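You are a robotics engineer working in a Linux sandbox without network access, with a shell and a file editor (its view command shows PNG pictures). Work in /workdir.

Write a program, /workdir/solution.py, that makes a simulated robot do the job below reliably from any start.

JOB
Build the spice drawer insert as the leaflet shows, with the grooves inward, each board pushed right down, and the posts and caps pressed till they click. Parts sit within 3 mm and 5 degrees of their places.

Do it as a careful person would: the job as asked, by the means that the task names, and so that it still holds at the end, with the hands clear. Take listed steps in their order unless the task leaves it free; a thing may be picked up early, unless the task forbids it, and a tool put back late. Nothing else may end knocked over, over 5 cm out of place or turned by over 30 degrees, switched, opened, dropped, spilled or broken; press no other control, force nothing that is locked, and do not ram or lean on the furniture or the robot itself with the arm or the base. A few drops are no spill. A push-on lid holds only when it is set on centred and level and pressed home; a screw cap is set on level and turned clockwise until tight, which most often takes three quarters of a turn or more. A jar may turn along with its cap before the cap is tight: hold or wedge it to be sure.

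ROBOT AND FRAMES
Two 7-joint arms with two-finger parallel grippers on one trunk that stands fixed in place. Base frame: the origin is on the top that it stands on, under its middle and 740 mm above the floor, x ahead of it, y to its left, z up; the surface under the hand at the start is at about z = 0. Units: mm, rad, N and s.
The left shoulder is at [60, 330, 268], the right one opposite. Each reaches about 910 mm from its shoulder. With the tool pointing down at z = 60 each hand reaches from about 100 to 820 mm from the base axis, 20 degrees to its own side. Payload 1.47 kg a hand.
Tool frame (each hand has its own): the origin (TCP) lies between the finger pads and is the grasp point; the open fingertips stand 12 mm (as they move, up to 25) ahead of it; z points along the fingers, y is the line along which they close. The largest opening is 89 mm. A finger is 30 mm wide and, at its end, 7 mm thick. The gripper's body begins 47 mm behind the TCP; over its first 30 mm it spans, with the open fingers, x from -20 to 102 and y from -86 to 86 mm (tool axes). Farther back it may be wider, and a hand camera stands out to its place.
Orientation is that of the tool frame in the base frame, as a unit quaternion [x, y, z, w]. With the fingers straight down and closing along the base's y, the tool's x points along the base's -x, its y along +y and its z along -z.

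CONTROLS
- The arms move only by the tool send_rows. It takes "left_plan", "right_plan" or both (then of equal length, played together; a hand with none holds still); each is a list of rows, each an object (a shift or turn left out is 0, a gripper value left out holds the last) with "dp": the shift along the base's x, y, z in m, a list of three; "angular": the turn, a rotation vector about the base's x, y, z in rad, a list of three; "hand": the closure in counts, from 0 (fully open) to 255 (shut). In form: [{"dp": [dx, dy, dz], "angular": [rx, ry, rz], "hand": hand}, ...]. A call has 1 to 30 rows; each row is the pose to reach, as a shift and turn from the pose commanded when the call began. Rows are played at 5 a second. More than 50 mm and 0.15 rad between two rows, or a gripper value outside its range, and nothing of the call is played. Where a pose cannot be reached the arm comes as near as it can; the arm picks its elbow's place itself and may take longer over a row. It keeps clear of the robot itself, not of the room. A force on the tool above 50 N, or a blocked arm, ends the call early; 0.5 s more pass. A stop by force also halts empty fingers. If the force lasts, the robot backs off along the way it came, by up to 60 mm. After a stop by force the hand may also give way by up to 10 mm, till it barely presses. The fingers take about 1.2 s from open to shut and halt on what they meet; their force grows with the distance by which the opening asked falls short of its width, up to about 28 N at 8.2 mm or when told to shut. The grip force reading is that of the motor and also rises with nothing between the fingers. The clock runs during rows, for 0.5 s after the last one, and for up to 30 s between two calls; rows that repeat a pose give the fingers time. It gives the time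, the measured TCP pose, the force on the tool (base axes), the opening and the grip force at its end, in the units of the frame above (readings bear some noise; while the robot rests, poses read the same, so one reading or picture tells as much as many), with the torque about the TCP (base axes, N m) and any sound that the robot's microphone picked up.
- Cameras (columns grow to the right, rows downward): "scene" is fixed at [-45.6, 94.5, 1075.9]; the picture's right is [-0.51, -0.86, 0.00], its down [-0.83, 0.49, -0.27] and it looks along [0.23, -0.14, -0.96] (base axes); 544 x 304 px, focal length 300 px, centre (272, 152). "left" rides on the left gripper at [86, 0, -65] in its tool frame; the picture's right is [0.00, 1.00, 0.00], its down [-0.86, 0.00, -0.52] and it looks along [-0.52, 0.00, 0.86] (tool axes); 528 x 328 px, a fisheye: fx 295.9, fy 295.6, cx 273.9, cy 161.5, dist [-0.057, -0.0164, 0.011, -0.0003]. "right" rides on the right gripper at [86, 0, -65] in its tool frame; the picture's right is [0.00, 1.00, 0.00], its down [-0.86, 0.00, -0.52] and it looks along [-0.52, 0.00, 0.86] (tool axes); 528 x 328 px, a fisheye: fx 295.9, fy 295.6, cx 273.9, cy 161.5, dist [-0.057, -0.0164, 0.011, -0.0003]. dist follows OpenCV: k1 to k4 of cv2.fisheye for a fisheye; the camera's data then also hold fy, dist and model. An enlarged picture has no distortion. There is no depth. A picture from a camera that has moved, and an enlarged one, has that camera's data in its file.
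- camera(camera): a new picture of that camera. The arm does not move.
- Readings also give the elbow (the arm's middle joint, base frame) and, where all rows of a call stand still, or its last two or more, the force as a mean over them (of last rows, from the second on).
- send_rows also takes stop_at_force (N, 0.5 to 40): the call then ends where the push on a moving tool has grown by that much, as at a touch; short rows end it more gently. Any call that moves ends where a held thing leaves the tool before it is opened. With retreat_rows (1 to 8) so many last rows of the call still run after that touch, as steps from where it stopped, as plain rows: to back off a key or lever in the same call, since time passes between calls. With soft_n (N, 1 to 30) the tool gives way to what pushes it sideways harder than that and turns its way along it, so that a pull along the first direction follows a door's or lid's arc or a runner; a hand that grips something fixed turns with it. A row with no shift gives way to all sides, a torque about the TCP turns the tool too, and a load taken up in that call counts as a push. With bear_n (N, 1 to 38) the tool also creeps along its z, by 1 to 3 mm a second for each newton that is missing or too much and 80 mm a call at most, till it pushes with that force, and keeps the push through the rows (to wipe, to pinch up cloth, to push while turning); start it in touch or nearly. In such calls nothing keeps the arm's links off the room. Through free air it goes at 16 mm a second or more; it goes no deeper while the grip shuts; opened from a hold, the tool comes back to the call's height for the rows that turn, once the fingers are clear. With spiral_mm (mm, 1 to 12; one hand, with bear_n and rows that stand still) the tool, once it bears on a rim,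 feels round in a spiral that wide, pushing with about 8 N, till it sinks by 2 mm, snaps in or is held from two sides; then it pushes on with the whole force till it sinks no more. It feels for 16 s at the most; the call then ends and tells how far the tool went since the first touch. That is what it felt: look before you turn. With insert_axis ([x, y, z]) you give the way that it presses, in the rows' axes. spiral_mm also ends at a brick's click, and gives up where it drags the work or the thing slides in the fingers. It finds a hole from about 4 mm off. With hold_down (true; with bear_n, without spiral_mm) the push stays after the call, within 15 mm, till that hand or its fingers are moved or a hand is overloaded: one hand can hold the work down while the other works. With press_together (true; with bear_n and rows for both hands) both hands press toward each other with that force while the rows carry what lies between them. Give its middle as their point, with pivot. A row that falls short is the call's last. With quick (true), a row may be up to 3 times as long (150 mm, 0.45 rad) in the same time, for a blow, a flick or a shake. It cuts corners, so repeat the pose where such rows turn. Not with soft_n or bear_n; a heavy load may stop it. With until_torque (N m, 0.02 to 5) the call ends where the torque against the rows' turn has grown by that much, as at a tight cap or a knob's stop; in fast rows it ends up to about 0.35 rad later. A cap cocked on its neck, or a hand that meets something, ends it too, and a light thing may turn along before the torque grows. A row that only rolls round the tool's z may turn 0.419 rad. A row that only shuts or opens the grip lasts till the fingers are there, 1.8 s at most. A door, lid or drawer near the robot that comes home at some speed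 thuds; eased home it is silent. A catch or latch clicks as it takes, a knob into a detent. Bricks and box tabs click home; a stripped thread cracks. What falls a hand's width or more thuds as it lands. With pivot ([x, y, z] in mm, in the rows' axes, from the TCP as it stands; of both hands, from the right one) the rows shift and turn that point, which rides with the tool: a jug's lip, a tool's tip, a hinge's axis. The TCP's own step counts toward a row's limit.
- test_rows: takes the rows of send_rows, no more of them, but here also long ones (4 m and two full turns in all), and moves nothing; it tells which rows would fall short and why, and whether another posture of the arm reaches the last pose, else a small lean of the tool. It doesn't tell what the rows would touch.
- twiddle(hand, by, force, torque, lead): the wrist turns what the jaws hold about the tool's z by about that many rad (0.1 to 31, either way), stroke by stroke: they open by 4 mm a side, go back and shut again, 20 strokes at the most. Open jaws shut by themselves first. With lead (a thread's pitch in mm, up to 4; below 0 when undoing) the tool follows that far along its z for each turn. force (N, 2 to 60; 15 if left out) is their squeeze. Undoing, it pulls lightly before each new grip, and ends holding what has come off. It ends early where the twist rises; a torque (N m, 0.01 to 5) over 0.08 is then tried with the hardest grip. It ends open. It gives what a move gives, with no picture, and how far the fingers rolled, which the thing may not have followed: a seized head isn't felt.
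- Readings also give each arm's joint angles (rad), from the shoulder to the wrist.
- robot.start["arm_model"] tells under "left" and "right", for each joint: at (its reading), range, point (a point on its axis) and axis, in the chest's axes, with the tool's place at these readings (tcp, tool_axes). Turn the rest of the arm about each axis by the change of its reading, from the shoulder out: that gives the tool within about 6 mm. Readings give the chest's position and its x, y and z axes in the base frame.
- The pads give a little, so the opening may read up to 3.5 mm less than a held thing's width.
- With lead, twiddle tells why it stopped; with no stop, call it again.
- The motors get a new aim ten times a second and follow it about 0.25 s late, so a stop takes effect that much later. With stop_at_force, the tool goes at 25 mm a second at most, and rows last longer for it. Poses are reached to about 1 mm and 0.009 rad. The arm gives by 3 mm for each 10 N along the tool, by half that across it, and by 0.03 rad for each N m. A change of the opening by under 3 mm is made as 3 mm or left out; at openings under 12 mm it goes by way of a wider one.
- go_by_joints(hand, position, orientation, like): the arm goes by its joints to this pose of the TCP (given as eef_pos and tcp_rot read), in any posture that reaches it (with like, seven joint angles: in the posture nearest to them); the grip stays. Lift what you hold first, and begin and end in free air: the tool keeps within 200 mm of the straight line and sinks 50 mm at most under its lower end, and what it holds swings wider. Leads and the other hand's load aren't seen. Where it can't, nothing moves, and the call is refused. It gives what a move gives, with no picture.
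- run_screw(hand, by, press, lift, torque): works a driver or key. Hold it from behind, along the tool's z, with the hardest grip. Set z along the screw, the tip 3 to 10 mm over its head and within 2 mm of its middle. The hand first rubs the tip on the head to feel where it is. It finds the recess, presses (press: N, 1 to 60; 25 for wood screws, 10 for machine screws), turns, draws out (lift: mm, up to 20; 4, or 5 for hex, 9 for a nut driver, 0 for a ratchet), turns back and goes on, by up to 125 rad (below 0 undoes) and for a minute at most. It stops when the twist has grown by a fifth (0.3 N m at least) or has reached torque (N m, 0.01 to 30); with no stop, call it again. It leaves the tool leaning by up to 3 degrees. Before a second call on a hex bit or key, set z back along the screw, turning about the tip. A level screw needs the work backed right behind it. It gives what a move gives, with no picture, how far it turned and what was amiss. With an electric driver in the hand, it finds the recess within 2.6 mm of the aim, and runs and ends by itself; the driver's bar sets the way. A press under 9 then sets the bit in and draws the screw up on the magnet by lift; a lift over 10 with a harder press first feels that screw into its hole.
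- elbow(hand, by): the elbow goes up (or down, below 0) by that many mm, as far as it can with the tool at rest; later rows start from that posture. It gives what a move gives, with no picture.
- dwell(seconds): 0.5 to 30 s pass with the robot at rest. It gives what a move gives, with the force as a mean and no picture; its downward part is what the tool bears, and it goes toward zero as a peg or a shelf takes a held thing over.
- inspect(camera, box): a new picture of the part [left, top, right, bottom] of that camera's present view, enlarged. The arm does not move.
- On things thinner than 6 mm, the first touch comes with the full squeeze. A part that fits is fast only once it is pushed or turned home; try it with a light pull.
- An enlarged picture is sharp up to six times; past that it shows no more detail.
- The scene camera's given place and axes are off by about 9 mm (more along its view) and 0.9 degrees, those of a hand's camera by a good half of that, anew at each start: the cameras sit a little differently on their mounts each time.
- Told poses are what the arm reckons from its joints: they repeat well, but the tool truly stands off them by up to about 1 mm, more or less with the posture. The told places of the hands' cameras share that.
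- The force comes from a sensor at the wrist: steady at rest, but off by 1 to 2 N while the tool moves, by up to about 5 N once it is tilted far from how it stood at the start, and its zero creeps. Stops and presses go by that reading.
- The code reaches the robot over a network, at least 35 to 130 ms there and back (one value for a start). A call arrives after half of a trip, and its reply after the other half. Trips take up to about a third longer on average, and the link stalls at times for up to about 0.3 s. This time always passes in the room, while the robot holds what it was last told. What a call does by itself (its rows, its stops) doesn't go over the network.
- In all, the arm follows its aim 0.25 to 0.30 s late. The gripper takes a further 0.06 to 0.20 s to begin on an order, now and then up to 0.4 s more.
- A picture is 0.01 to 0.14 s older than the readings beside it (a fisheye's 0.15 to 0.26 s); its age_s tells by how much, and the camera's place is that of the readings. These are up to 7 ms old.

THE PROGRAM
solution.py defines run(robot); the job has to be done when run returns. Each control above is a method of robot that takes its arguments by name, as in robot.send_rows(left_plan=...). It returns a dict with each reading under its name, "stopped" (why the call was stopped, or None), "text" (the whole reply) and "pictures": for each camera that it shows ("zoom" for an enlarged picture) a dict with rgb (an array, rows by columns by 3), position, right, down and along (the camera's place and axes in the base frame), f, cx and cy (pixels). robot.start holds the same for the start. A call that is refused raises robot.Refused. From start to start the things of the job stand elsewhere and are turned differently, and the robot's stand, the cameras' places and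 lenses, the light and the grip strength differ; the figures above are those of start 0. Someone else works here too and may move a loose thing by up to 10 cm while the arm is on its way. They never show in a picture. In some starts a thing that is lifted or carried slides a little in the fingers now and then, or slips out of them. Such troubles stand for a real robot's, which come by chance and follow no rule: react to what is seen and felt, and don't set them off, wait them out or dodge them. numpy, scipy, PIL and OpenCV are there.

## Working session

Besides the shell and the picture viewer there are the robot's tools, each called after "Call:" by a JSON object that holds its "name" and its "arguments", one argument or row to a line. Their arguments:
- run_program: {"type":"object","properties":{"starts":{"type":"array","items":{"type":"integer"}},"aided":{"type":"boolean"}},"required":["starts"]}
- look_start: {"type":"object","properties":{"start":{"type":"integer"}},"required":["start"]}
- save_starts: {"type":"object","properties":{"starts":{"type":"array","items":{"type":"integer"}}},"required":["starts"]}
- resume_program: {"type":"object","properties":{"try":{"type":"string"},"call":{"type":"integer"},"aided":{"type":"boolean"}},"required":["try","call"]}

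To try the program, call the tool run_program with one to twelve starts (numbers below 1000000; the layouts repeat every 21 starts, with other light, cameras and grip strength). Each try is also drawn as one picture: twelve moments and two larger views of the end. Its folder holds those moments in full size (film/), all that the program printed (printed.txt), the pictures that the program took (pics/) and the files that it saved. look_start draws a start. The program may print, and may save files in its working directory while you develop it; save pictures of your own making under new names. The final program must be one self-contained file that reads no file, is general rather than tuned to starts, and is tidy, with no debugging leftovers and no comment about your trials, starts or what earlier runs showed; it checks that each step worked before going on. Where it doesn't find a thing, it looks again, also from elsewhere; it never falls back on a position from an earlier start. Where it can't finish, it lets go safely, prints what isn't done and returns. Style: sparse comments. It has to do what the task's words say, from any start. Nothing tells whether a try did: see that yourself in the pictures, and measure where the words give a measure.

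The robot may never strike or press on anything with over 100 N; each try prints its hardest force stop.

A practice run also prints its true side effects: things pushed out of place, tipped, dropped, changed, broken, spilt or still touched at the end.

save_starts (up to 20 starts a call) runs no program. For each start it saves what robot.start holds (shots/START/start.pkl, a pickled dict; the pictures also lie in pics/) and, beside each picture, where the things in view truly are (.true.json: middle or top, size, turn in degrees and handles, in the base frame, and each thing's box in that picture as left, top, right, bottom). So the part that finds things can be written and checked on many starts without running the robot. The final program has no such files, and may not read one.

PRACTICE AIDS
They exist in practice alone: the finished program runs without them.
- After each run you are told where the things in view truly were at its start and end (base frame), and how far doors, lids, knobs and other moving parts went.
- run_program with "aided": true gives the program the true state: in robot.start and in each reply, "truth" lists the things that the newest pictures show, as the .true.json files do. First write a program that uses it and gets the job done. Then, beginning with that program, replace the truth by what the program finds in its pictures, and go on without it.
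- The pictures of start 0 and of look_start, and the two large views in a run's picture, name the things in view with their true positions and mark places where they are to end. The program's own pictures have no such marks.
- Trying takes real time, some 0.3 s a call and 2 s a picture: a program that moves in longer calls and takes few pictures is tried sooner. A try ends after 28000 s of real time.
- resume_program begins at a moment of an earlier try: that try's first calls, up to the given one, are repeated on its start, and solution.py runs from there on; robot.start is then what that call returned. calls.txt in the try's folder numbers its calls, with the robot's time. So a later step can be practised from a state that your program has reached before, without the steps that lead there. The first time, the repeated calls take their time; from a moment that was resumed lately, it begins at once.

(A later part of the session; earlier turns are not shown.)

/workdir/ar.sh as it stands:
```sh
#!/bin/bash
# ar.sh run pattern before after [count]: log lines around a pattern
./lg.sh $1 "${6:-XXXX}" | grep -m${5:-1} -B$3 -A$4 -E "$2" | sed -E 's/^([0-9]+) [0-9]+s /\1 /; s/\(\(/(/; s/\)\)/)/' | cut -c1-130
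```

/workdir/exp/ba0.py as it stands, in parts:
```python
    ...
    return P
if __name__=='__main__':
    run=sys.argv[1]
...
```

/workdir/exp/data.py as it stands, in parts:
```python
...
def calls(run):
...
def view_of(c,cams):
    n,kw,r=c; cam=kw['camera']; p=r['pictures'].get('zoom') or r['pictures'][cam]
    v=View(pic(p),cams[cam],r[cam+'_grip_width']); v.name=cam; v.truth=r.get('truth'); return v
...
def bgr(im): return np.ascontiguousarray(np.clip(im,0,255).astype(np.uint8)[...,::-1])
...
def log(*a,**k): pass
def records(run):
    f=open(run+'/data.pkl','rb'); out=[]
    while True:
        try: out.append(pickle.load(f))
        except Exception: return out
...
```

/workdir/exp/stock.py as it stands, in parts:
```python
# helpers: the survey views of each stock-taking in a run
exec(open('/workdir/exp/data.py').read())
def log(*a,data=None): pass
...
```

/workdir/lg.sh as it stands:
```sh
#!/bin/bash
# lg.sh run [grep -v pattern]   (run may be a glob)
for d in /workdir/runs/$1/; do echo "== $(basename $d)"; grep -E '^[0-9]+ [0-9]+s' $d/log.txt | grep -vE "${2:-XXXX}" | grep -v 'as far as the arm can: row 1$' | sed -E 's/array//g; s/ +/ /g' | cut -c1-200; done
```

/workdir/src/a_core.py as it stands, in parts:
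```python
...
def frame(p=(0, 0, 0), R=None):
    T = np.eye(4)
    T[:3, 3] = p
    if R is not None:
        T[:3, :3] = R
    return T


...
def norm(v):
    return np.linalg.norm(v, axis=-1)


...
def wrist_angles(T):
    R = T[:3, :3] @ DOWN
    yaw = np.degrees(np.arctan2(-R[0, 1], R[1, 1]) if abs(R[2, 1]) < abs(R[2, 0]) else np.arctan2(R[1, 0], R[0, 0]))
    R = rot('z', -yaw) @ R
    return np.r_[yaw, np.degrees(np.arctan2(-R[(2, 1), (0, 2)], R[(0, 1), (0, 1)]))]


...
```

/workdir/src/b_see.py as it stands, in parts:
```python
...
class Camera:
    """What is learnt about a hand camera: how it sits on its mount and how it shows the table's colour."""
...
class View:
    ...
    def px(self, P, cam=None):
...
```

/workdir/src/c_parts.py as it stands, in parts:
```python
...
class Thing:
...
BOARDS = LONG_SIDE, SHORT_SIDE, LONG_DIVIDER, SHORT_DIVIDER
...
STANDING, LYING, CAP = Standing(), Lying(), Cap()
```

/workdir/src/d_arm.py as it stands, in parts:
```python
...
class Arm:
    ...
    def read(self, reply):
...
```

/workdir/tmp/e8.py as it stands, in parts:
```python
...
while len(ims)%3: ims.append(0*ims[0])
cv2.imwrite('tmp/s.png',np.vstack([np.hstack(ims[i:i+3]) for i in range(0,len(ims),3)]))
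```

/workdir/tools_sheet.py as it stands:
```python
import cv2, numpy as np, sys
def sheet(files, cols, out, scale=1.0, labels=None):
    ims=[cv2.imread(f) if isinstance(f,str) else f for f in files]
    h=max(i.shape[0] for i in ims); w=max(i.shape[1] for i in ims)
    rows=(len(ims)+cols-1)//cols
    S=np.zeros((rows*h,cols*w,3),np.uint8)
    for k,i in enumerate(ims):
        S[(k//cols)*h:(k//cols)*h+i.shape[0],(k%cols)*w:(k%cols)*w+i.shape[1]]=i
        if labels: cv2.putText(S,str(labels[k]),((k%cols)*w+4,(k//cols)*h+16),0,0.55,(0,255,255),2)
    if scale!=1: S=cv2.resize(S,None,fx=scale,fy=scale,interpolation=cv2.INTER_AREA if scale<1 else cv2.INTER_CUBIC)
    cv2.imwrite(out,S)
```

Call:
{"name": "run_program", "arguments": {
  "starts": [1,2,3,4,6,8,9,11,12,17,18,19],
  "aided": true
}}

```text
start 1: the program ran to its end; ended at 1008 s after 788 calls; force stops 0; side effects: none; picture: runs/033_start1/film.png
truly, at the start (base frame, mm): insert base middle [375.0, -179.0, 6.0], turned -81.0 degrees; long side middle [360.0, 55.0, 28.0], turned 0.0 degrees; short side middle [325.0, -380.0, 28.0], turned 0.0 degrees; long divider middle [360.0, 125.0, 25.0], turned 0.0 degrees; long side middle [360.0, 20.0, 28.0], turned 0.0 degrees; short side middle [325.0, -415.0, 28.0], turned -180.0 degrees; long divider middle [360.0, 90.0, 25.0], turned 0.0 degrees; short divider middle [325.0, -450.0, 25.0], turned 0.0 degrees; short divider middle [325.0, -485.0, 25.0], turned 0.0 degrees; short divider middle [325.0, -520.0, 25.0], turned 0.0 degrees; corner post middle [200.0, 238.0, 11.0], turned 173.0 degrees; post cap middle [305.0, -577.0, 8.0], turned 36.0 degrees; corner post middle [304.0, 312.0, 11.0], turned 80.0 degrees; post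 cap middle [227.0, -694.0, 8.0], turned 43.0 degrees; corner post middle [399.0, 252.0, 11.0], turned -155.0 degrees; post cap middle [533.0, -611.0, 8.0], turned -35.0 degrees
truly, at the end (base frame, mm): insert base middle [373.0, -180.0, 6.0], turned -82.0 degrees; long side middle [467.0, -165.0, 40.0], turned -82.0 degrees; short side middle [341.0, -92.0, 45.0], turned 9.0 degrees; long divider middle [358.0, 102.0, 36.0], turned 0.0 degrees; long side middle [279.0, -195.0, 40.0], turned 99.0 degrees; short side middle [367.0, -343.0, 28.0], turned -174.0 degrees; long divider middle [360.0, 89.0, 25.0], turned 0.0 degrees; short divider middle [325.0, -450.0, 25.0], turned 0.0 degrees; short divider middle [325.0, -485.0, 25.0], turned 0.0 degrees; short divider middle [325.0, -520.0, 25.0], turned 0.0 degrees; corner post middle [299.0, -327.0, 39.0], turned 99.0 degrees; post cap middle [305.0, -577.0, 8.0], turned 36.0 degrees; corner post middle [259.0, -60.0, 39.0], turned 8.0 degrees; post cap middle [227.0, -694.0, 8.0], turned 43.0 degrees; corner post middle [487.0, -299.0, 39.0], turned 8.0 degrees; post cap middle [533.0, -611.0, 8.0], turned -35.0 degrees
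setback: the fingers did not close on a post
setback: a post did not go in
not fitted: 2 x short side, 2 x long divider, 3 x short divider, 4 x cap

start 2: the program ran to its end; ended at 948 s after 838 calls; force stops 0; side effects: none; picture: runs/033_start2/film.png
truly, at the start (base frame, mm): insert base middle [277.0, -169.0, 6.0], turned -99.0 degrees; long side middle [310.0, 55.0, 28.0], turned 0.0 degrees; short side middle [275.0, -380.0, 28.0], turned 0.0 degrees; long divider middle [310.0, 125.0, 25.0], turned 0.0 degrees; long side middle [310.0, 20.0, 28.0], turned 0.0 degrees; short side middle [275.0, -415.0, 28.0], turned -180.0 degrees; long divider middle [310.0, 90.0, 25.0], turned 0.0 degrees; short divider middle [275.0, -450.0, 25.0], turned 0.0 degrees; short divider middle [275.0, -485.0, 25.0], turned 0.0 degrees; short divider middle [275.0, -520.0, 25.0], turned 0.0 degrees; corner post middle [200.0, 190.0, 39.0], turned -90.0 degrees; corner post middle [229.0, 276.0, 11.0], turned 129.0 degrees; post cap middle [172.0, -586.0, 8.0], turned 84.0 degrees; corner post middle [460.0, 263.0, 11.0], turned -34.0 degrees; post cap middle [463.0, -539.0, 8.0], turned 101.0 degrees; corner post middle [528.0, 93.0, 11.0], turned 116.0 degrees
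truly, at the end (base frame, mm): insert base middle [303.0, -161.0, 6.0], turned -95.0 degrees; long side middle [399.0, -169.0, 40.0], turned -95.0 degrees; short side middle [314.0, -27.0, 40.0], turned -5.0 degrees; long divider middle [306.0, 126.0, 33.0], turned 0.0 degrees; long side middle [209.0, -154.0, 40.0], turned 85.0 degrees; short side middle [291.0, -296.0, 40.0], turned 175.0 degrees; long divider middle [296.0, 17.0, 52.0], turned 46.0 degrees; short divider middle [275.0, -450.0, 25.0], turned 0.0 degrees; short divider middle [293.0, -401.0, 17.0], turned -2.0 degrees; short divider middle [275.0, -520.0, 25.0], turned 0.0 degrees; corner post middle [220.0, -19.0, 39.0], turned -95.0 degrees; post cap middle [103.0, -533.0, 8.0], turned 144.0 degrees; corner post middle [386.0, -304.0, 39.0], turned -5.0 degrees; post cap middle [172.0, -586.0, 8.0], turned 84.0 degrees; corner post middle [197.0, -288.0, 39.0], turned 175.0 degrees; post cap middle [439.0, -524.0, 8.0], turned 101.0 degrees
setback: the fingers did not close on a post
not fitted: 2 x long divider, 3 x short divider, 4 x cap

start 3: the program ran to its end; ended at 794 s after 726 calls; force stops 0; side effects: none; picture: runs/033_start3/film.png
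truly, at the start (base frame, mm): insert base middle [275.0, -188.0, 6.0], turned -83.0 degrees; long side middle [310.0, 55.0, 28.0], turned 0.0 degrees; short side middle [275.0, -380.0, 28.0], turned 0.0 degrees; long divider middle [310.0, 125.0, 25.0], turned 0.0 degrees; long side middle [310.0, 20.0, 28.0], turned 0.0 degrees; short side middle [275.0, -415.0, 28.0], turned -180.0 degrees; long divider middle [310.0, 90.0, 25.0], turned 0.0 degrees; short divider middle [275.0, -450.0, 25.0], turned 0.0 degrees; short divider middle [275.0, -485.0, 25.0], turned 0.0 degrees; short divider middle [275.0, -520.0, 25.0], turned 0.0 degrees; corner post middle [93.0, 194.0, 11.0], turned -72.0 degrees; post cap middle [175.0, -584.0, 8.0], turned -77.0 degrees; corner post middle [231.0, 284.0, 11.0], turned 142.0 degrees; post cap middle [94.0, -547.0, 8.0], turned 45.0 degrees; corner post middle [332.0, 321.0, 11.0], turned 14.0 degrees; post cap middle [379.0, -578.0, 8.0], turned -124.0 degrees
truly, at the end (base frame, mm): insert base middle [290.0, -190.0, 6.0], turned -83.0 degrees; long side middle [327.0, -110.0, 16.0], turned -51.0 degrees; short side middle [291.0, -349.0, 35.0], turned 7.0 degrees; long divider middle [310.0, 125.0, 25.0], turned 0.0 degrees; long side middle [196.0, -202.0, 40.0], turned 97.0 degrees; short side middle [275.0, -415.0, 28.0], turned -180.0 degrees; long divider middle [310.0, 90.0, 25.0], turned 0.0 degrees; short divider middle [275.0, -450.0, 25.0], turned 0.0 degrees; short divider middle [275.0, -485.0, 25.0], turned 0.0 degrees; short divider middle [275.0, -520.0, 25.0], turned 0.0 degrees; corner post middle [368.0, -44.0, 39.0], turned -83.0 degrees; post cap middle [160.0, -560.0, 8.0], turned -77.0 degrees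; corner post middle [179.0, -67.0, 39.0], turned -173.0 degrees; post cap middle [94.0, -547.0, 8.0], turned 45.0 degrees; corner post middle [212.0, -335.0, 39.0], turned -173.0 degrees; post cap middle [379.0, -578.0, 8.0], turned -124.0 degrees
truly, parts that move: black screws bin turns from 0 (shut) to 42 (open) degrees: -0 at the start, -0 to -0 on the way, -0 at the end; short screws bin turns from 0 (shut) to 42 (open) degrees: -0 at the start, -0 to -0 on the way, -0 at the end; red caps bin turns from 0 (shut) to 42 (open) degrees: -0 at the start, -0 to -0 on the way, -0 at the end
not fitted: 1 x long side, 2 x short side, 2 x long divider, 3 x short divider, 4 x cap

start 4: the program ran to its end; ended at 1038 s after 867 calls; force stops 0; side effects: none; picture: runs/033_start4/film.png
truly, at the start (base frame, mm): insert base middle [290.0, -166.0, 6.0], turned -95.0 degrees; long side middle [310.0, 55.0, 28.0], turned 0.0 degrees; short side middle [275.0, -380.0, 28.0], turned 0.0 degrees; long divider middle [310.0, 125.0, 25.0], turned 0.0 degrees; long side middle [310.0, 20.0, 28.0], turned 0.0 degrees; short side middle [275.0, -415.0, 28.0], turned -180.0 degrees; long divider middle [310.0, 90.0, 25.0], turned 0.0 degrees; short divider middle [275.0, -450.0, 25.0], turned 0.0 degrees; short divider middle [275.0, -485.0, 25.0], turned 0.0 degrees; short divider middle [275.0, -520.0, 25.0], turned 0.0 degrees; corner post middle [18.0, 159.0, 11.0], turned 77.0 degrees; post cap middle [77.0, -614.0, 8.0], turned 42.0 degrees; corner post middle [156.0, 278.0, 11.0], turned -117.0 degrees; post cap middle [157.0, -612.0, 8.0], turned -8.0 degrees; corner post middle [309.0, 255.0, 11.0], turned -97.0 degrees; post cap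 middle [298.0, -697.0, 8.0], turned 79.0 degrees
truly, at the end (base frame, mm): insert base middle [317.0, -162.0, 6.0], turned -94.0 degrees; long side middle [412.0, -168.0, 40.0], turned -94.0 degrees; short side middle [326.0, -27.0, 40.0], turned -4.0 degrees; long divider middle [339.0, 29.0, 17.0], turned -12.0 degrees; long side middle [222.0, -155.0, 40.0], turned 86.0 degrees; short side middle [281.0, -431.0, 33.0], turned -180.0 degrees; long divider middle [311.0, 90.0, 25.0], turned 0.0 degrees; short divider middle [275.0, -451.0, 25.0], turned 0.0 degrees; short divider middle [275.0, -485.0, 25.0], turned 0.0 degrees; short divider middle [275.0, -520.0, 25.0], turned 0.0 degrees; corner post middle [401.0, -304.0, 39.0], turned -94.0 degrees; post cap middle [77.0, -614.0, 8.0], turned 42.0 degrees; corner post middle [422.0, -35.0, 39.0], turned -4.0 degrees; post cap middle [159.0, -583.0, 8.0], turned -8.0 degrees; corner post middle [212.0, -289.0, 39.0], turned 175.0 degrees; post cap middle [298.0, -697.0, 8.0], turned 79.0 degrees
setback: no post can be taken
not fitted: 1 x short side, 2 x long divider, 3 x short divider, 4 x cap

start 6: the program ran to its end; ended at 1262 s after 1067 calls; force stops 0; side effects: none; picture: runs/033_start6/film.png
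truly, at the start (base frame, mm): insert base middle [296.0, -187.0, 6.0], turned -95.0 degrees; long side middle [360.0, 55.0, 28.0], turned 0.0 degrees; short side middle [325.0, -380.0, 28.0], turned 0.0 degrees; long divider middle [360.0, 125.0, 25.0], turned 0.0 degrees; long side middle [360.0, 20.0, 28.0], turned 0.0 degrees; short side middle [325.0, -415.0, 28.0], turned -180.0 degrees; long divider middle [360.0, 90.0, 25.0], turned 0.0 degrees; short divider middle [325.0, -450.0, 25.0], turned 0.0 degrees; short divider middle [325.0, -485.0, 25.0], turned 0.0 degrees; short divider middle [325.0, -520.0, 25.0], turned 0.0 degrees; corner post middle [155.0, 180.0, 11.0], turned -33.0 degrees; post cap middle [129.0, -649.0, 8.0], turned -48.0 degrees; corner post middle [211.0, 285.0, 11.0], turned 31.0 degrees; post cap middle [208.0, -595.0, 8.0], turned 101.0 degrees; corner post middle [314.0, 271.0, 11.0], turned 67.0 degrees; post cap middle [464.0, -565.0, 8.0], turned -118.0 degrees
truly, at the end (base frame, mm): insert base middle [307.0, -189.0, 6.0], turned -97.0 degrees; long side middle [402.0, -200.0, 40.0], turned -97.0 degrees; short side middle [323.0, -55.0, 40.0], turned -7.0 degrees; long divider middle [338.0, -192.0, 37.0], turned 83.0 degrees; long side middle [212.0, -177.0, 40.0], turned 83.0 degrees; short side middle [289.0, -323.0, 40.0], turned 173.0 degrees; long divider middle [275.0, -184.0, 37.0], turned 83.0 degrees; short divider middle [306.0, -189.0, 37.0], turned -7.0 degrees; short divider middle [316.0, -122.0, 37.0], turned -7.0 degrees; short divider middle [323.0, -474.0, 17.0], turned -2.0 degrees; corner post middle [418.0, -67.0, 39.0], turned -7.0 degrees; post cap middle [147.0, -626.0, 8.0], turned -47.0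 degrees; corner post middle [384.0, -335.0, 39.0], turned 83.0 degrees; post cap middle [208.0, -595.0, 8.0], turned 101.0 degrees; corner post middle [230.0, -43.0, 39.0], turned -97.0 degrees; post cap middle [464.0, -565.0, 8.0], turned -118.0 degrees
setback: a post slipped out of the fingers
setback: a long divider stuck on its way down
not fitted: 1 x short divider, 4 x cap

start 8: the program ran to its end; ended at 903 s after 791 calls; force stops 0; side effects: none; picture: runs/033_start8/film.png
truly, at the start (base frame, mm): insert base middle [250.0, -188.0, 6.0], turned -93.0 degrees; long side middle [310.0, 55.0, 28.0], turned 0.0 degrees; short side middle [275.0, -380.0, 28.0], turned 0.0 degrees; long divider middle [310.0, 125.0, 25.0], turned 0.0 degrees; long side middle [310.0, 20.0, 28.0], turned 0.0 degrees; short side middle [275.0, -415.0, 28.0], turned -180.0 degrees; long divider middle [310.0, 90.0, 25.0], turned 0.0 degrees; short divider middle [275.0, -450.0, 25.0], turned 0.0 degrees; short divider middle [275.0, -485.0, 25.0], turned 0.0 degrees; short divider middle [275.0, -520.0, 25.0], turned 0.0 degrees; corner post middle [200.0, 190.0, 39.0], turned -90.0 degrees; post cap middle [237.0, -642.0, 8.0], turned -116.0 degrees; corner post middle [219.0, 272.0, 11.0], turned -13.0 degrees; post cap middle [361.0, -646.0, 8.0], turned 80.0 degrees; corner post middle [322.0, 245.0, 11.0], turned -6.0 degrees; post cap middle [404.0, -567.0, 8.0], turned -125.0 degrees
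truly, at the end (base frame, mm): insert base middle [290.0, -180.0, 6.0], turned -87.0 degrees; long side middle [342.0, -84.0, 16.0], turned -67.0 degrees; short side middle [324.0, -121.0, 24.0], turned 24.0 degrees; long divider middle [310.0, 125.0, 25.0], turned 0.0 degrees; long side middle [195.0, -185.0, 40.0], turned 93.0 degrees; short side middle [275.0, -415.0, 28.0], turned 180.0 degrees; long divider middle [310.0, 90.0, 25.0], turned 0.0 degrees; short divider middle [275.0, -450.0, 25.0], turned 0.0 degrees; short divider middle [275.0, -485.0, 25.0], turned 0.0 degrees; short divider middle [275.0, -520.0, 25.0], turned 0.0 degrees; corner post middle [188.0, -50.0, 39.0], turned -87.0 degrees; post cap middle [237.0, -642.0, 8.0], turned -116.0 degrees; corner post middle [391.0, -310.0, 39.0], turned -87.0 degrees; post cap middle [361.0, -646.0, 8.0], turned 80.0 degrees; corner post middle [202.0, -319.0, 39.0], turned -178.0 degrees; post cap middle [392.0, -592.0, 8.0], turned -125.0 degrees
setback: the fingers did not close on a post
not fitted: 1 x long side, 2 x short side, 2 x long divider, 3 x short divider, 4 x cap

start 9: the program ran to its end; ended at 827 s after 714 calls; force stops 0; side effects: none; picture: runs/033_start9/film.png
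truly, at the start (base frame, mm): insert base middle [316.0, -186.0, 6.0], turned 105.0 degrees; long side middle [310.0, 55.0, 28.0], turned 0.0 degrees; short side middle [275.0, -380.0, 28.0], turned 0.0 degrees; long divider middle [310.0, 125.0, 25.0], turned 0.0 degrees; long side middle [310.0, 20.0, 28.0], turned 0.0 degrees; short side middle [275.0, -415.0, 28.0], turned -180.0 degrees; long divider middle [310.0, 90.0, 25.0], turned 0.0 degrees; short divider middle [275.0, -450.0, 25.0], turned 0.0 degrees; short divider middle [275.0, -485.0, 25.0], turned 0.0 degrees; short divider middle [275.0, -520.0, 25.0], turned 0.0 degrees; corner post middle [71.0, 114.0, 11.0], turned -120.0 degrees; post cap middle [290.0, -656.0, 8.0], turned -126.0 degrees; corner post middle [140.0, 248.0, 11.0], turned 32.0 degrees; post cap middle [125.0, -465.0, 8.0], turned -124.0 degrees; corner post middle [268.0, 271.0, 11.0], turned 175.0 degrees; post cap middle [401.0, -490.0, 8.0], turned -79.0 degrees
truly, at the end (base frame, mm): insert base middle [316.0, -188.0, 6.0], turned 105.0 degrees; long side middle [310.0, 55.0, 28.0], turned 0.0 degrees; short side middle [265.0, -163.0, 51.0], turned 6.0 degrees; long divider middle [310.0, 125.0, 25.0], turned 0.0 degrees; long side middle [224.0, -212.0, 40.0], turned 105.0 degrees; short side middle [277.0, -415.0, 28.0], turned 180.0 degrees; long divider middle [310.0, 90.0, 25.0], turned 0.0 degrees; short divider middle [275.0, -450.0, 25.0], turned 0.0 degrees; short divider middle [275.0, -485.0, 25.0], turned 0.0 degrees; short divider middle [275.0, -520.0, 25.0], turned 0.0 degrees; corner post middle [442.0, -293.0, 39.0], turned -165.0 degrees; post cap middle [305.0, -633.0, 8.0], turned -126.0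 degrees; corner post middle [372.0, -33.0, 39.0], turned -75.0 degrees; post cap middle [125.0, -465.0, 8.0], turned -124.0 degrees; corner post middle [259.0, -343.0, 39.0], turned 15.0 degrees; post cap middle [401.0, -490.0, 8.0], turned -79.0 degrees
not fitted: 1 x long side, 2 x short side, 2 x long divider, 3 x short divider, 4 x cap

start 11: the program ran to its end; ended at 884 s after 718 calls; force stops 1, the hardest at 50 N; side effects: none; picture: runs/033_start11/film.png
truly, at the start (base frame, mm): insert base middle [330.0, -167.0, 6.0], turned -90.0 degrees; long side middle [310.0, 55.0, 28.0], turned 0.0 degrees; short side middle [275.0, -380.0, 28.0], turned 0.0 degrees; long divider middle [310.0, 125.0, 25.0], turned 0.0 degrees; long side middle [310.0, 20.0, 28.0], turned 0.0 degrees; short side middle [275.0, -415.0, 28.0], turned -180.0 degrees; long divider middle [310.0, 90.0, 25.0], turned 0.0 degrees; short divider middle [275.0, -450.0, 25.0], turned 0.0 degrees; short divider middle [275.0, -485.0, 25.0], turned 0.0 degrees; short divider middle [275.0, -520.0, 25.0], turned 0.0 degrees; corner post middle [182.0, 328.0, 11.0], turned 103.0 degrees; post cap middle [-6.0, -559.0, 8.0], turned -139.0 degrees; corner post middle [260.0, 190.0, 39.0], turned -90.0 degrees; post cap middle [153.0, -578.0, 8.0], turned 47.0 degrees; corner post middle [347.0, 292.0, 11.0], turned 158.0 degrees; post cap middle [327.0, -600.0, 8.0], turned -4.0 degrees
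truly, at the end (base frame, mm): insert base middle [330.0, -169.0, 6.0], turned -90.0 degrees; long side middle [424.0, -168.0, 40.0], turned -90.0 degrees; short side middle [330.0, -34.0, 40.0], turned 0.0 degrees; long divider middle [355.0, 63.0, 22.0], turned -7.0 degrees; long side middle [235.0, -169.0, 40.0], turned 90.0 degrees; short side middle [316.0, -335.0, 28.0], turned -177.0 degrees; long divider middle [297.0, -16.0, 61.0], turned 41.0 degrees; short divider middle [275.0, -450.0, 25.0], turned 0.0 degrees; short divider middle [275.0, -485.0, 25.0], turned 0.0 degrees; short divider middle [275.0, -520.0, 25.0], turned 0.0 degrees; corner post middle [425.0, -304.0, 39.0], turned -180.0 degrees; post cap middle [-6.0, -559.0, 8.0], turned -139.0 degrees; corner post middle [234.0, -34.0, 39.0], turned -90.0 degrees; post cap middle [139.0, -554.0, 8.0], turned 47.0 degrees; corner post middle [235.0, -304.0, 39.0], turned 90.0 degrees; post cap middle [327.0, -600.0, 8.0], turned -4.0 degrees
not fitted: 1 x short side, 2 x long divider, 3 x short divider, 4 x cap

start 12: the program ran to its end; ended at 1044 s after 907 calls; force stops 0; side effects: none; picture: runs/033_start12/film.png
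truly, at the start (base frame, mm): insert base middle [292.0, -177.0, 6.0], turned -104.0 degrees; long side middle [360.0, 55.0, 28.0], turned 0.0 degrees; short side middle [325.0, -380.0, 28.0], turned 0.0 degrees; long divider middle [360.0, 125.0, 25.0], turned 0.0 degrees; long side middle [360.0, 20.0, 28.0], turned 0.0 degrees; short side middle [325.0, -415.0, 28.0], turned -180.0 degrees; long divider middle [360.0, 90.0, 25.0], turned 0.0 degrees; short divider middle [325.0, -450.0, 25.0], turned 0.0 degrees; short divider middle [325.0, -485.0, 25.0], turned 0.0 degrees; short divider middle [325.0, -520.0, 25.0], turned 0.0 degrees; corner post middle [175.0, 250.0, 11.0], turned 27.0 degrees; post cap middle [253.0, -636.0, 8.0], turned -73.0 degrees; corner post middle [310.0, 190.0, 39.0], turned -90.0 degrees; post cap middle [413.0, -680.0, 8.0], turned 82.0 degrees; corner post middle [299.0, 291.0, 11.0], turned -71.0 degrees; post cap middle [515.0, -584.0, 8.0], turned 178.0 degrees
truly, at the end (base frame, mm): insert base middle [330.0, -170.0, 6.0], turned -98.0 degrees; long side middle [425.0, -183.0, 40.0], turned -98.0 degrees; short side middle [349.0, -36.0, 40.0], turned -9.0 degrees; long divider middle [363.0, -139.0, 68.0], turned 71.0 degrees; long side middle [236.0, -156.0, 40.0], turned 81.0 degrees; short side middle [310.0, -304.0, 40.0], turned 172.0 degrees; long divider middle [299.0, -167.0, 37.0], turned 81.0 degrees; short divider middle [325.0, -450.0, 25.0], turned 0.0 degrees; short divider middle [325.0, -485.0, 25.0], turned 0.0 degrees; short divider middle [325.0, -520.0, 25.0], turned 0.0 degrees; corner post middle [444.0, -51.0, 39.0], turned 171.0 degrees; post cap middle [253.0, -636.0, 8.0], turned -73.0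 degrees; corner post middle [256.0, -22.0, 40.0], turned -95.0 degrees; post cap middle [413.0, -680.0, 8.0], turned 82.0 degrees; corner post middle [404.0, -318.0, 39.0], turned -8.0 degrees; post cap middle [500.0, -609.0, 8.0], turned 178.0 degrees
not fitted: 1 x long divider, 3 x short divider, 4 x cap

start 17: the program ran to its end; ended at 992 s after 985 calls; force stops 0; side effects: none; picture: runs/033_start17/film.png
truly, at the start (base frame, mm): insert base middle [292.0, -188.0, 6.0], turned -85.0 degrees; long side middle [310.0, 55.0, 28.0], turned 0.0 degrees; short side middle [275.0, -380.0, 28.0], turned 0.0 degrees; long divider middle [310.0, 125.0, 25.0], turned 0.0 degrees; long side middle [310.0, 20.0, 28.0], turned 0.0 degrees; short side middle [275.0, -415.0, 28.0], turned -180.0 degrees; long divider middle [310.0, 90.0, 25.0], turned 0.0 degrees; short divider middle [275.0, -450.0, 25.0], turned 0.0 degrees; short divider middle [275.0, -485.0, 25.0], turned 0.0 degrees; short divider middle [275.0, -520.0, 25.0], turned 0.0 degrees; corner post middle [58.0, 165.0, 11.0], turned -157.0 degrees; post cap middle [150.0, -649.0, 8.0], turned 23.0 degrees; corner post middle [232.0, 273.0, 11.0], turned -83.0 degrees; post cap middle [264.0, -633.0, 8.0], turned 107.0 degrees; corner post middle [318.0, 252.0, 11.0], turned -171.0 degrees; post cap middle [250.0, -718.0, 8.0], turned -112.0 degrees
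truly, at the end (base frame, mm): insert base middle [293.0, -189.0, 6.0], turned -85.0 degrees; long side middle [388.0, -181.0, 40.0], turned -85.0 degrees; short side middle [281.0, -54.0, 40.0], turned 5.0 degrees; long divider middle [325.0, -186.0, 37.0], turned 95.0 degrees; long side middle [198.0, -197.0, 40.0], turned 95.0 degrees; short side middle [305.0, -324.0, 40.0], turned -175.0 degrees; long divider middle [261.0, -192.0, 37.0], turned 95.0 degrees; short divider middle [275.0, -450.0, 25.0], turned 0.0 degrees; short divider middle [292.0, -189.0, 37.0], turned 5.0 degrees; short divider middle [287.0, -213.0, 89.0], turned 5.0 degrees; corner post middle [377.0, -47.0, 39.0], turned -85.0 degrees; post cap middle [138.0, -675.0, 8.0], turned 23.0 degrees; corner post middle [399.0, -316.0, 39.0], turned -175.0 degrees; post cap middle [264.0, -633.0, 8.0], turned 107.0 degrees; corner post middle [187.0, -63.0, 39.0], turned -175.0 degrees; post cap middle [250.0, -718.0, 8.0], turned -112.0 degrees
setback: stopped in row 12 (left hand): the arm was blocked (arm near the robot's body); the commanded pose is now the measured one
not fitted: 2 x short divider, 4 x cap

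start 18: the program ran to its end; ended at 1280 s after 1059 calls; force stops 0; side effects: none; picture: runs/033_start18/film.png
truly, at the start (base frame, mm): insert base middle [291.0, -187.0, 6.0], turned -102.0 degrees; long side middle [310.0, 55.0, 28.0], turned 0.0 degrees; short side middle [275.0, -380.0, 28.0], turned 0.0 degrees; long divider middle [310.0, 125.0, 25.0], turned 0.0 degrees; long side middle [310.0, 20.0, 28.0], turned 0.0 degrees; short side middle [275.0, -415.0, 28.0], turned -180.0 degrees; long divider middle [310.0, 90.0, 25.0], turned 0.0 degrees; short divider middle [275.0, -450.0, 25.0], turned 0.0 degrees; short divider middle [275.0, -485.0, 25.0], turned 0.0 degrees; short divider middle [275.0, -520.0, 25.0], turned 0.0 degrees; corner post middle [205.0, 267.0, 11.0], turned 148.0 degrees; post cap middle [149.0, -583.0, 8.0], turned 78.0 degrees; corner post middle [320.0, 283.0, 11.0], turned -79.0 degrees; post cap middle [395.0, -662.0, 8.0], turned 0.0 degrees; corner post middle [502.0, 286.0, 11.0], turned -95.0 degrees; post cap middle [288.0, -559.0, 8.0], turned 171.0 degrees
truly, at the end (base frame, mm): insert base middle [322.0, -176.0, 6.0], turned -97.0 degrees; long side middle [416.0, -187.0, 40.0], turned -97.0 degrees; short side middle [306.0, -310.0, 40.0], turned 173.0 degrees; long divider middle [353.0, -179.0, 37.0], turned 83.0 degrees; long side middle [227.0, -164.0, 40.0], turned 83.0 degrees; short side middle [337.0, -41.0, 40.0], turned -7.0 degrees; long divider middle [289.0, -172.0, 37.0], turned 83.0 degrees; short divider middle [278.0, -450.0, 25.0], turned 0.0 degrees; short divider middle [321.0, -176.0, 37.0], turned -7.0 degrees; short divider middle [329.0, -108.0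, 37.0], turned -7.0 degrees; corner post middle [400.0, -321.0, 39.0], turned 173.0 degrees; post cap middle [165.0, -561.0, 8.0], turned 78.0 degrees; corner post middle [432.0, -53.0, 39.0], turned -97.0 degrees; post cap middle [395.0, -662.0, 8.0], turned 0.0 degrees; corner post middle [211.0, -299.0, 39.0], turned 83.0 degrees; post cap middle [288.0, -559.0, 8.0], turned 171.0 degrees
setback: a post slipped out of the fingers
setback: the fingers did not close on a post
setback: no post can be taken
setback: a short side slipped out of the fingers
not fitted: 1 x short divider, 4 x cap

start 19: the program ran to its end; ended at 896 s after 807 calls; force stops 0; side effects: none; picture: runs/033_start19/film.png
truly, at the start (base frame, mm): insert base middle [318.0, -178.0, 6.0], turned 164.0 degrees; long side middle [360.0, 55.0, 28.0], turned 0.0 degrees; short side middle [325.0, -380.0, 28.0], turned 0.0 degrees; long divider middle [360.0, 125.0, 25.0], turned 0.0 degrees; long side middle [360.0, 20.0, 28.0], turned 0.0 degrees; short side middle [325.0, -415.0, 28.0], turned -180.0 degrees; long divider middle [360.0, 90.0, 25.0], turned 0.0 degrees; short divider middle [325.0, -450.0, 25.0], turned 0.0 degrees; short divider middle [325.0, -485.0, 25.0], turned 0.0 degrees; short divider middle [325.0, -520.0, 25.0], turned 0.0 degrees; corner post middle [122.0, 209.0, 11.0], turned 164.0 degrees; corner post middle [310.0, 190.0, 39.0], turned -90.0 degrees; post cap middle [296.0, -654.0, 8.0], turned 163.0 degrees; corner post middle [285.0, 262.0, 11.0], turned 51.0 degrees; post cap middle [474.0, -644.0, 8.0], turned -134.0 degrees; corner post middle [560.0, 80.0, 11.0], turned -117.0 degrees
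truly, at the end (base frame, mm): insert base middle [320.0, -180.0, 6.0], turned 164.0 degrees; long side middle [295.0, -272.0, 40.0], turned 164.0 degrees; short side middle [190.0, -144.0, 40.0], turned 74.0 degrees; long divider middle [339.0, -53.0, 25.0], turned -10.0 degrees; long side middle [345.0, -88.0, 40.0], turned -16.0 degrees; short side middle [450.0, -216.0, 40.0], turned -106.0 degrees; long divider middle [357.0, 90.0, 25.0], turned 0.0 degrees; short divider middle [294.0, -211.0, 47.0], turned 30.0 degrees; short divider middle [325.0, -485.0, 25.0], turned 0.0 degrees; short divider middle [325.0, -520.0, 25.0], turned 0.0 degrees; corner post middle [216.0, -52.0, 39.0], turned 74.0 degrees; post cap middle [192.0, -675.0, 8.0], turned -81.0 degrees; corner post middle [164.0, -235.0, 39.0], turned -15.0 degrees; post cap middle [296.0, -654.0, 8.0], turned 163.0 degrees; corner post middle [476.0, -125.0, 39.0], turned 74.0 degrees; post cap middle [474.0, -644.0, 8.0], turned -134.0 degrees
not fitted: 2 x long divider, 3 x short divider, 4 x cap
```

```bash
cd /workdir && ./lg.sh '033*' | grep -E '^==|DRAG|GIVER|FAILED|parked' | sed -E 's/^[0-9]+ [0-9]+s //; s/\(\(.*\)\)//' | cut -c1-150; ./lg.sh '033*' | grep TAKER | awk '{k=$4; sub(/-/,"",k); $1=$2=$3=$4=""; print k,$0}' | sort -n | uniq -c
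```

```text
== 033_start1
DRAG cap lean 0 N 8 [ 15. -25.98 0. ] [-1.1 2.3 7.5] [ 15.99 -26.29 0. ]
DRAG post lean 20 N 8 [30. 0. 0.] [-2.9 -0.6 5.5] [27.82 -0.7 0. ]
GIVER left 270  [ 3.06 -1.58 -1.78 2.52 -0.2 -1.39 0.12] [356.1 303.9 254. ] [ 0.3 -0.4 -0.1]
parked [ 0.83 -1.21 -0.74 2.23 -0.73 1.91 -0.64]
== 033_start11
DRAG cap lean 20 N 8 [-15. 25.98 0. ] [ 1.2 -3.3 8.8] [-14.69 24.79 0. ]
FAILED stopped in row 8 (left hand): the force on the tool passed its limit at 50 N (the readings are from after the stop); the commanded pose is now 
GIVER right 270  [-1.28 -0.92 2.24 2.49 0.11 -1.5 -0.9 ] [ 26. -76. 420.2] [ 2.5 -0.1 -0.8]
parked [-0.82 -0.65 0.11 2.31 0.07 1.47 -1.62]
== 033_start12
DRAG cap lean 20 N 4 [-15. -25.98 0. ] [0.6 0.6 3.5] [-14.83 -26.21 0. ]
DRAG post lean 0 N 8 [-25.98 15. 0. ] [ 2.7 -0.9 7.5] [-26.87 13.51 0. ]
GIVER left 90  [-1.87 -0.65 2.91 2.48 0.03 -1.54 -1.43] [136. 124.9 469.9] [0. 1. 1.5]
parked [-0.27 -0.67 -0.27 2.31 -0.17 1.49 -1.35]
== 033_start17
DRAG cap lean 40 N 4 [-15. -25.98 0. ] [1.4 3.2 9.5] [-12.05 -25.97 0. ]
FAILED the left hand cannot get to its place
GIVER right 270  [-1.24 -0.95 2.2 2.49 0.13 -1.5 -0.85] [ 16. -74.1 413.1] [-1. -0.1 0.7]
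parked [-0.67 -0.64 0. 2.31 0.01 1.47 -1.55]
== 033_start18
DRAG cap lean 40 N 14 [15. 25.98 0. ] [-2.6 -4.4 13. ] [15.65 21.77 0. ]
DRAG post lean 20 N 8 [15. 25.98 0. ] [-0.5 0. 6.5] [18.51 25.71 0. ]
GIVER left 270  [-0.33 0.41 1.33 2.57 3.07 1.07 -1.94] [198. 323. 531.] [-0.4 -0.1 -0.4]
parked [-0.27 -0.67 -0.28 2.31 -0.17 1.49 -1.34]
== 033_start19
DRAG cap lean 20 N 8 [ -0. -30. 0.] [ 0.4 -0.4 -0.4] [ 2.58 -20.12 0. ]
FAILED the left hand cannot get to its place
GIVER right 90  [-0.39 0.55 1.39 2.57 3.06 1.07 -2.08] [ 228. -343.1 513. ] [-0.1 -1.9 1.2]
parked [-0.27 -0.67 -0.27 2.31 -0.17 1.49 -1.35]
== 033_start2
DRAG cap lean 0 N 8 [-25.98 15. 0. ] [ 2.2 -1.7 6.8] [-23.98 13.71 0. ]
DRAG post lean 20 N 8 [-25.98 -15. 0. ] [2.4 0.5 7.6] [-18.73 -14.59 0. ]
GIVER right 90  [-0.37 0.51 1.37 2.57 3.05 1.07 -2.04] [ 220.9 -337.9 517.9] [-0.5 0.4 -0.4]
parked [-0.27 -0.67 -0.28 2.3 -0.16 1.49 -1.35]
== 033_start3
DRAG cap lean 0 N 4 [-15. 25.98 0. ] [ 0.6 -1.5 3.1] [-14.29 23.03 0. ]
DRAG post lean 20 N 4 [25.98 15. 0. ] [-0.5 0.6 0.1] [1.17 2.07 0. ]
GIVER left 90  [ 3.06 -1.57 -1.78 2.52 -0.19 -1.39 -3.01] [356.1 303. 257.9] [ 1.4 0.9 -0.4]
parked [-0.29 -0.67 -0.26 2.31 -0.16 1.49 -1.35]
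== 033_start4
DRAG cap lean 20 N 4 [ 0. 30. 0.] [ 0. -0.9 5.4] [ 0.68 27.49 0. ]
DRAG post lean 40 N 8 [-15. 25.98 0. ] [ 1.4 -2.1 18.2] [-11.29 22.23 0. ]
GIVER right 270  [-1.28 -0.91 2.25 2.49 0.12 -1.51 -0.91] [ 28. -76.9 422.1] [ 2.6 -1.3 -0.2]
parked [-0.85 -0.64 0.12 2.31 0.08 1.47 -1.63]
== 033_start6
DRAG cap lean 40 N 14 [15. 25.98 0. ] [-2.8 -4.2 11. ] [17.24 21.49 0. ]
FAILED the left arm fell short
GIVER left 90  [ 1.23 0.64 -0.18 2.48 0.03 -1.54 -1.46] [140.9 128. 471.8] [-4.4 -3. -4.8]
parked [-0.27 -0.67 -0.28 2.3 -0.17 1.49 -1.35]
== 033_start8
DRAG cap lean 20 N 4 [-15. -25.98 0. ] [0. 1. 2.8] [-12.3 -25.3 0. ]
DRAG post lean 20 N 4 [ 25.98 -15. 0. ] [-1.3 0.7 2.9] [ 25.32 -13.67 0. ]
GIVER left 90  [ 2.48 0.5 -1.36 2.57 -3.06 1.07 2.02] [-26. 197.1 520.1] [-0.5 -0.5 0.4]
parked [-0.29 -0.67 -0.27 2.31 -0.16 1.49 -1.36]
== 033_start9
DRAG cap lean 20 N 8 [15. 25.98 0. ] [-2.2 -2.7 11.1] [14.69 20.93 0. ]
DRAG post lean 0 N 4 [15. 25.98 0. ] [-0.7 -2.1 3.6] [13.48 22.72 0. ]
GIVER right 90  [-0.38 0.55 1.37 2.57 3.05 1.07 -2.06] [ 230. -342.1 512. ] [0.4 1. 0.7]
parked [-0.28 -0.67 -0.27 2.31 -0.17 1.49 -1.34]
     12 45     back True True
     12 45     camera side True True
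     12 60     back True True
     12 60     camera side True True
     12 80     back True True
     12 80     camera side True True
     12 110     back True True
     12 110     camera side True True
```

```bash
cd /workdir && cat > exp/drops.py <<'E'
# the pictures and truth after each practice drop
exec(open('/workdir/exp/data.py').read())
KS=[STANDING,LYING,CAP,*BOARDS]
def fallen_truth(truth):
    return [t for t in truth if t['name'].split()[-1] in ('side','divider') and (t['tilt']>3 or t['centre'][2] not in (25,28,37,40))]
def drops(run):
    cs=calls(run); out=[]
    starts=[int(l.split()[0]) for l in open(run+'/log.txt') if ' VIEWS ' in l]
    for n0,(n,_,s,cams) in zip(starts,[r for r in records(run) if r[1]=='SEEN']):
        C={k:Camera() for k in cams}
        for k,(m,t) in cams.items(): C[k].mount,C[k].table=m,t
        views=[view_of(cs[k],C) for k in range(n0,n+1) if cs[k][0]=='camera']
        s['loose']=[Thing(KS[k],T) for k,T in s['loose'] if k<7]; s['fitted']=[Thing(KS[k],T) for k,T in s['fitted']]
        truth={}
        for v in views:
            for t in v.truth: truth[t['name'],tuple(np.round(np.array(t['centre'])/4))]=t
        out.append(dict(s,run=run.split('/')[-1],n=n,views=views,truth=list(truth.values())))
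    return out
if __name__=='__main__' and len(sys.argv)>1 and sys.argv[1]=='sheet':
    ims=[]
    for run in sorted(glob.glob('runs/033*')):
        seen=[]
        for d in drops(run):
            new=[t for t in fallen_truth(d['truth']) if not any(t['name']==u['name'] and norm(np.subtract(t['centre'],u['centre']))<6 for u in seen)]
            seen+=new
            print(d['run'],d['n'],len(d['views']),[(t['name'],t['centre'],t['yaw'],t['tilt']) for t in new])
            for t in new:
                c=np.array(t['centre']); v=max(d['views'],key=lambda v:-norm(v.px(c)-(270,130)))
                u=np.clip(v.px(c),(170,110),(528-170,328-110)).astype(int)
                im=bgr(v.rgb)[u[1]-110:u[1]+110,u[0]-160:u[0]+160].copy(); cv2.putText(im,f"{d['run'][9:]}:{d['n']} t{t['tilt']} z{t['centre'][2]:.0f}",(5,15),0,0.5,(0,255,255),1); ims.append(im)
    while len(ims)%5: ims.append(0*ims[0])
    cv2.imwrite('tmp/s.png',np.vstack([np.hstack(ims[i:i+5]) for i in range(0,len(ims),5)]))
E
python exp/drops.py sheet
```

```text
033_start1 645 11 [('short side', [341.0, -92.0, 45.0], 9.0, 90)]
033_start1 714 12 []
033_start1 784 12 [('long divider', [358.0, 102.0, 36.0], 0.0, 34), ('long divider', [360.0, 89.0, 25.0], 0.0, 4)]
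033_start11 582 12 []
033_start11 648 11 [('long divider', [308.0, -36.0, 70.0], 38.0, 90)]
033_start11 714 11 [('long divider', [355.0, 63.0, 22.0], -7.0, 68), ('long divider', [297.0, -16.0, 61.0], 41.0, 68)]
033_start12 791 11 [('long divider', [363.0, -139.0, 68.0], 71.0, 14)]
033_start12 846 12 []
033_start12 903 12 []
033_start17 926 11 [('short divider', [287.0, -213.0, 89.0], 5.0, 2)]
033_start17 981 12 []
033_start18 1055 12 []
033_start19 672 11 []
033_start19 738 11 []
033_start19 803 11 [('short divider', [294.0, -211.0, 47.0], 30.0, 105)]
033_start2 698 11 [('long divider', [296.0, 17.0, 52.0], 46.0, 76)]
033_start2 769 12 [('long divider', [306.0, 126.0, 33.0], 0.0, 6)]
033_start2 834 11 [('short divider', [293.0, -401.0, 17.0], -2.0, 90)]
033_start3 602 11 [('long side', [327.0, -110.0, 16.0], -51.0, 90)]
033_start3 667 11 [('short side', [291.0, -349.0, 35.0], 7.0, 18)]
033_start3 722 12 []
033_start4 727 12 [('short side', [281.0, -431.0, 33.0], -180.0, 41), ('short divider', [275.0, -451.0, 25.0], 0.0, 4)]
033_start4 797 11 []
033_start4 863 11 [('long divider', [339.0, 29.0, 17.0], -12.0, 90)]
033_start6 1063 12 [('short divider', [323.0, -474.0, 17.0], -2.0, 90)]
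033_start8 651 11 [('long side', [343.0, -84.0, 16.0], -67.0, 90)]
033_start8 716 11 [('short side', [324.0, -121.0, 24.0], 24.0, 90)]
033_start8 787 12 []
033_start9 574 11 []
033_start9 639 11 [('short side', [265.0, -163.0, 51.0], 6.0, 93)]
033_start9 710 12 []
```

View /workdir/tmp/s.png

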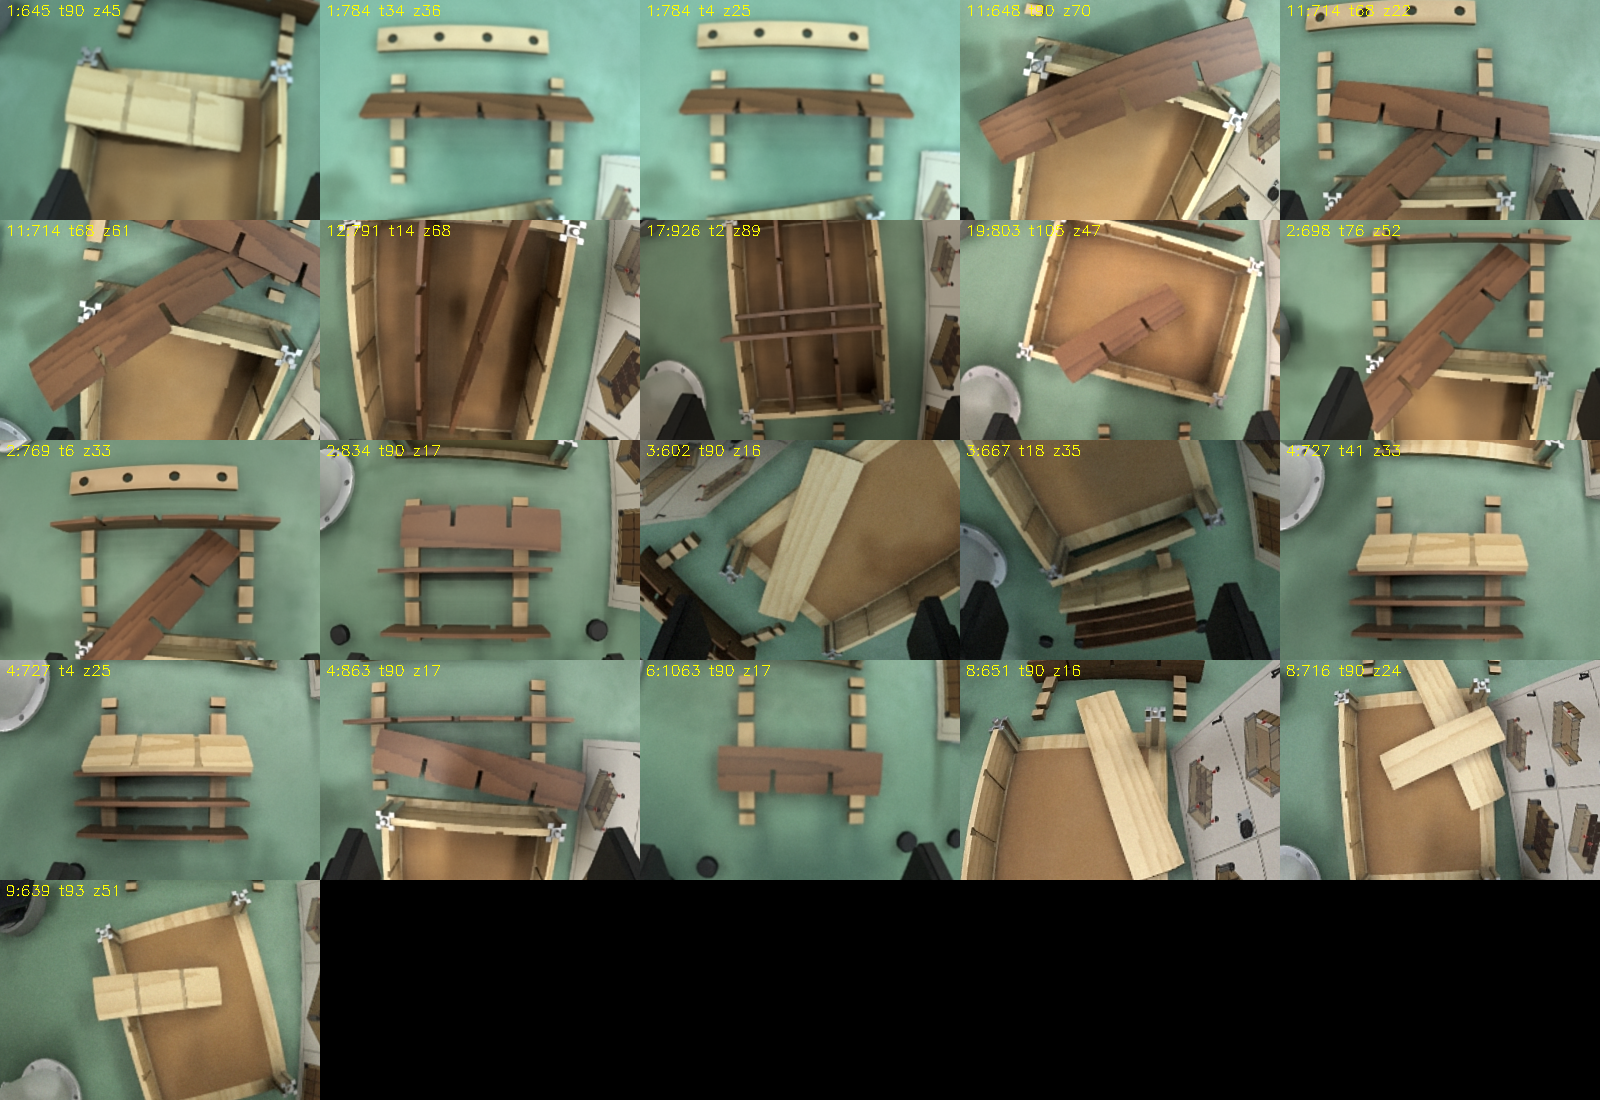

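```bash
cd /workdir && ./ar.sh 033_start11 'FAILED' 4 1; python - <<'E'
exec(open('/workdir/exp/data.py').read())
cs=calls('runs/033_start11')
n=[int(l.split()[0]) for l in open('runs/033_start11/log.txt') if 'FAILED' in l][0]
for k in range(n-5,n+1):
    r=cs[k][2]; T=frame(r['left_eef_pos'],Rotation.from_quat(r['left_tcp_rot']).as_matrix())
    print(k,cs[k][0],{a:b for a,b in cs[k][1].items() if 'plan' not in a},T[:3,3],wrist_angles(T),r['left_ft_force'],r['left_grip_width'],r['left_elbow'])
E
./lg.sh 033_start12 'held|align|track|rests|in hand' | grep -E -B12 'home post' | tail -22
```

```text
97 examine cap 1 ([ 0.31, -1.19, 0. ]), 0.0)
97 DRAG cap lean 20 N 8 [-15. 25.98 0. ] [ 1.2 -3.3 8.8] [-14.69 24.79 0. ]
104 lower -1.2 [-0.4 0.1 1.5] [-0.11 0.06 0.01] False
106 STOP stopped in row 8 (left hand): the force on the tool passed its limit at 50 N (the readings are from after the stop); the 
106 FAILED stopped in row 8 (left hand): the force on the tool passed its limit at 50 N (the readings are from after the stop); th
113 GIVER right 270 ([ 1.01, 0.86, -0.4 ]), ([-0. , -0. , 0.01]) [-1.28 -0.92 2.24 2.49 0.11 -1.5 -0.9 ] [ 26. -76. 420.2] [ 2.5 -
101 test_rows {} [289.7 509.7 329.4] [130.1    0.01  -0.26] [-0.2, 0.2, 0.2] 88.8 [-97.0, 337.0, 520.9]
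102 send_rows {} [506.5 205.3  84.8] [150.2   40.02  -0.1 ] [0.2, 0.0, 0.2] 0.0 [110.9, 230.0, 544.2]
103 send_rows {} [506.  204.9  84.9] [150.32  39.89  -0.04] [0.2, 0.2, 0.2] 0.0 [110.9, 230.7, 543.9]
104 send_rows {'stop_at_force': 3} [521.9 195.6  46.2] [150.15  39.95   0.  ] [-0.4, 0.1, 1.5] 0.0 [131.8, 170.9, 509.0]
105 send_rows {'bear_n': 14.0} [525.  194.8  46.3] [150.23  40.09   0.09] [-3.9, 0.9, 11.6] 0.0 [132.9, 170.0, 508.2]
106 send_rows {'bear_n': 14.0} [520.5 197.2  45.5] [150.15  42.04  -0.13] [0.4, -0.1, 1.1] 0.0 [130.9, 170.0, 508.9]
204 269s lower 1.5 [0.7 0.2 0.7] [-0.02 0.11 0.01] False
205 270s press 101.1 [ 0.4 -0.2 4.1] False
206 271s press 101.3 [ 0.3 -0.7 8. ] False
207 272s press 101.0 [ 0. -1. 13.4] False
208 272s press 100.7 [-0.3 -1. 15.1] False
209 273s press 100.7 [-1.4 -2.3 20.4] False
210 274s press 100.8 [-1.8 -2.8 26.1] False
211 275s press 100.8 [-3.3 -4.8 31.1] False
212 276s press 100.7 [-4.1 -5.8 35.8] False
213 277s press 100.7 [-6.2 -6.2 40.6] False
214 278s press 100.6 [-5.1 -7.1 44. ] False
215 278s press 100.6 [-6.3 -8. 46.7] False
215 278s home post 1.1 46.7 False
```

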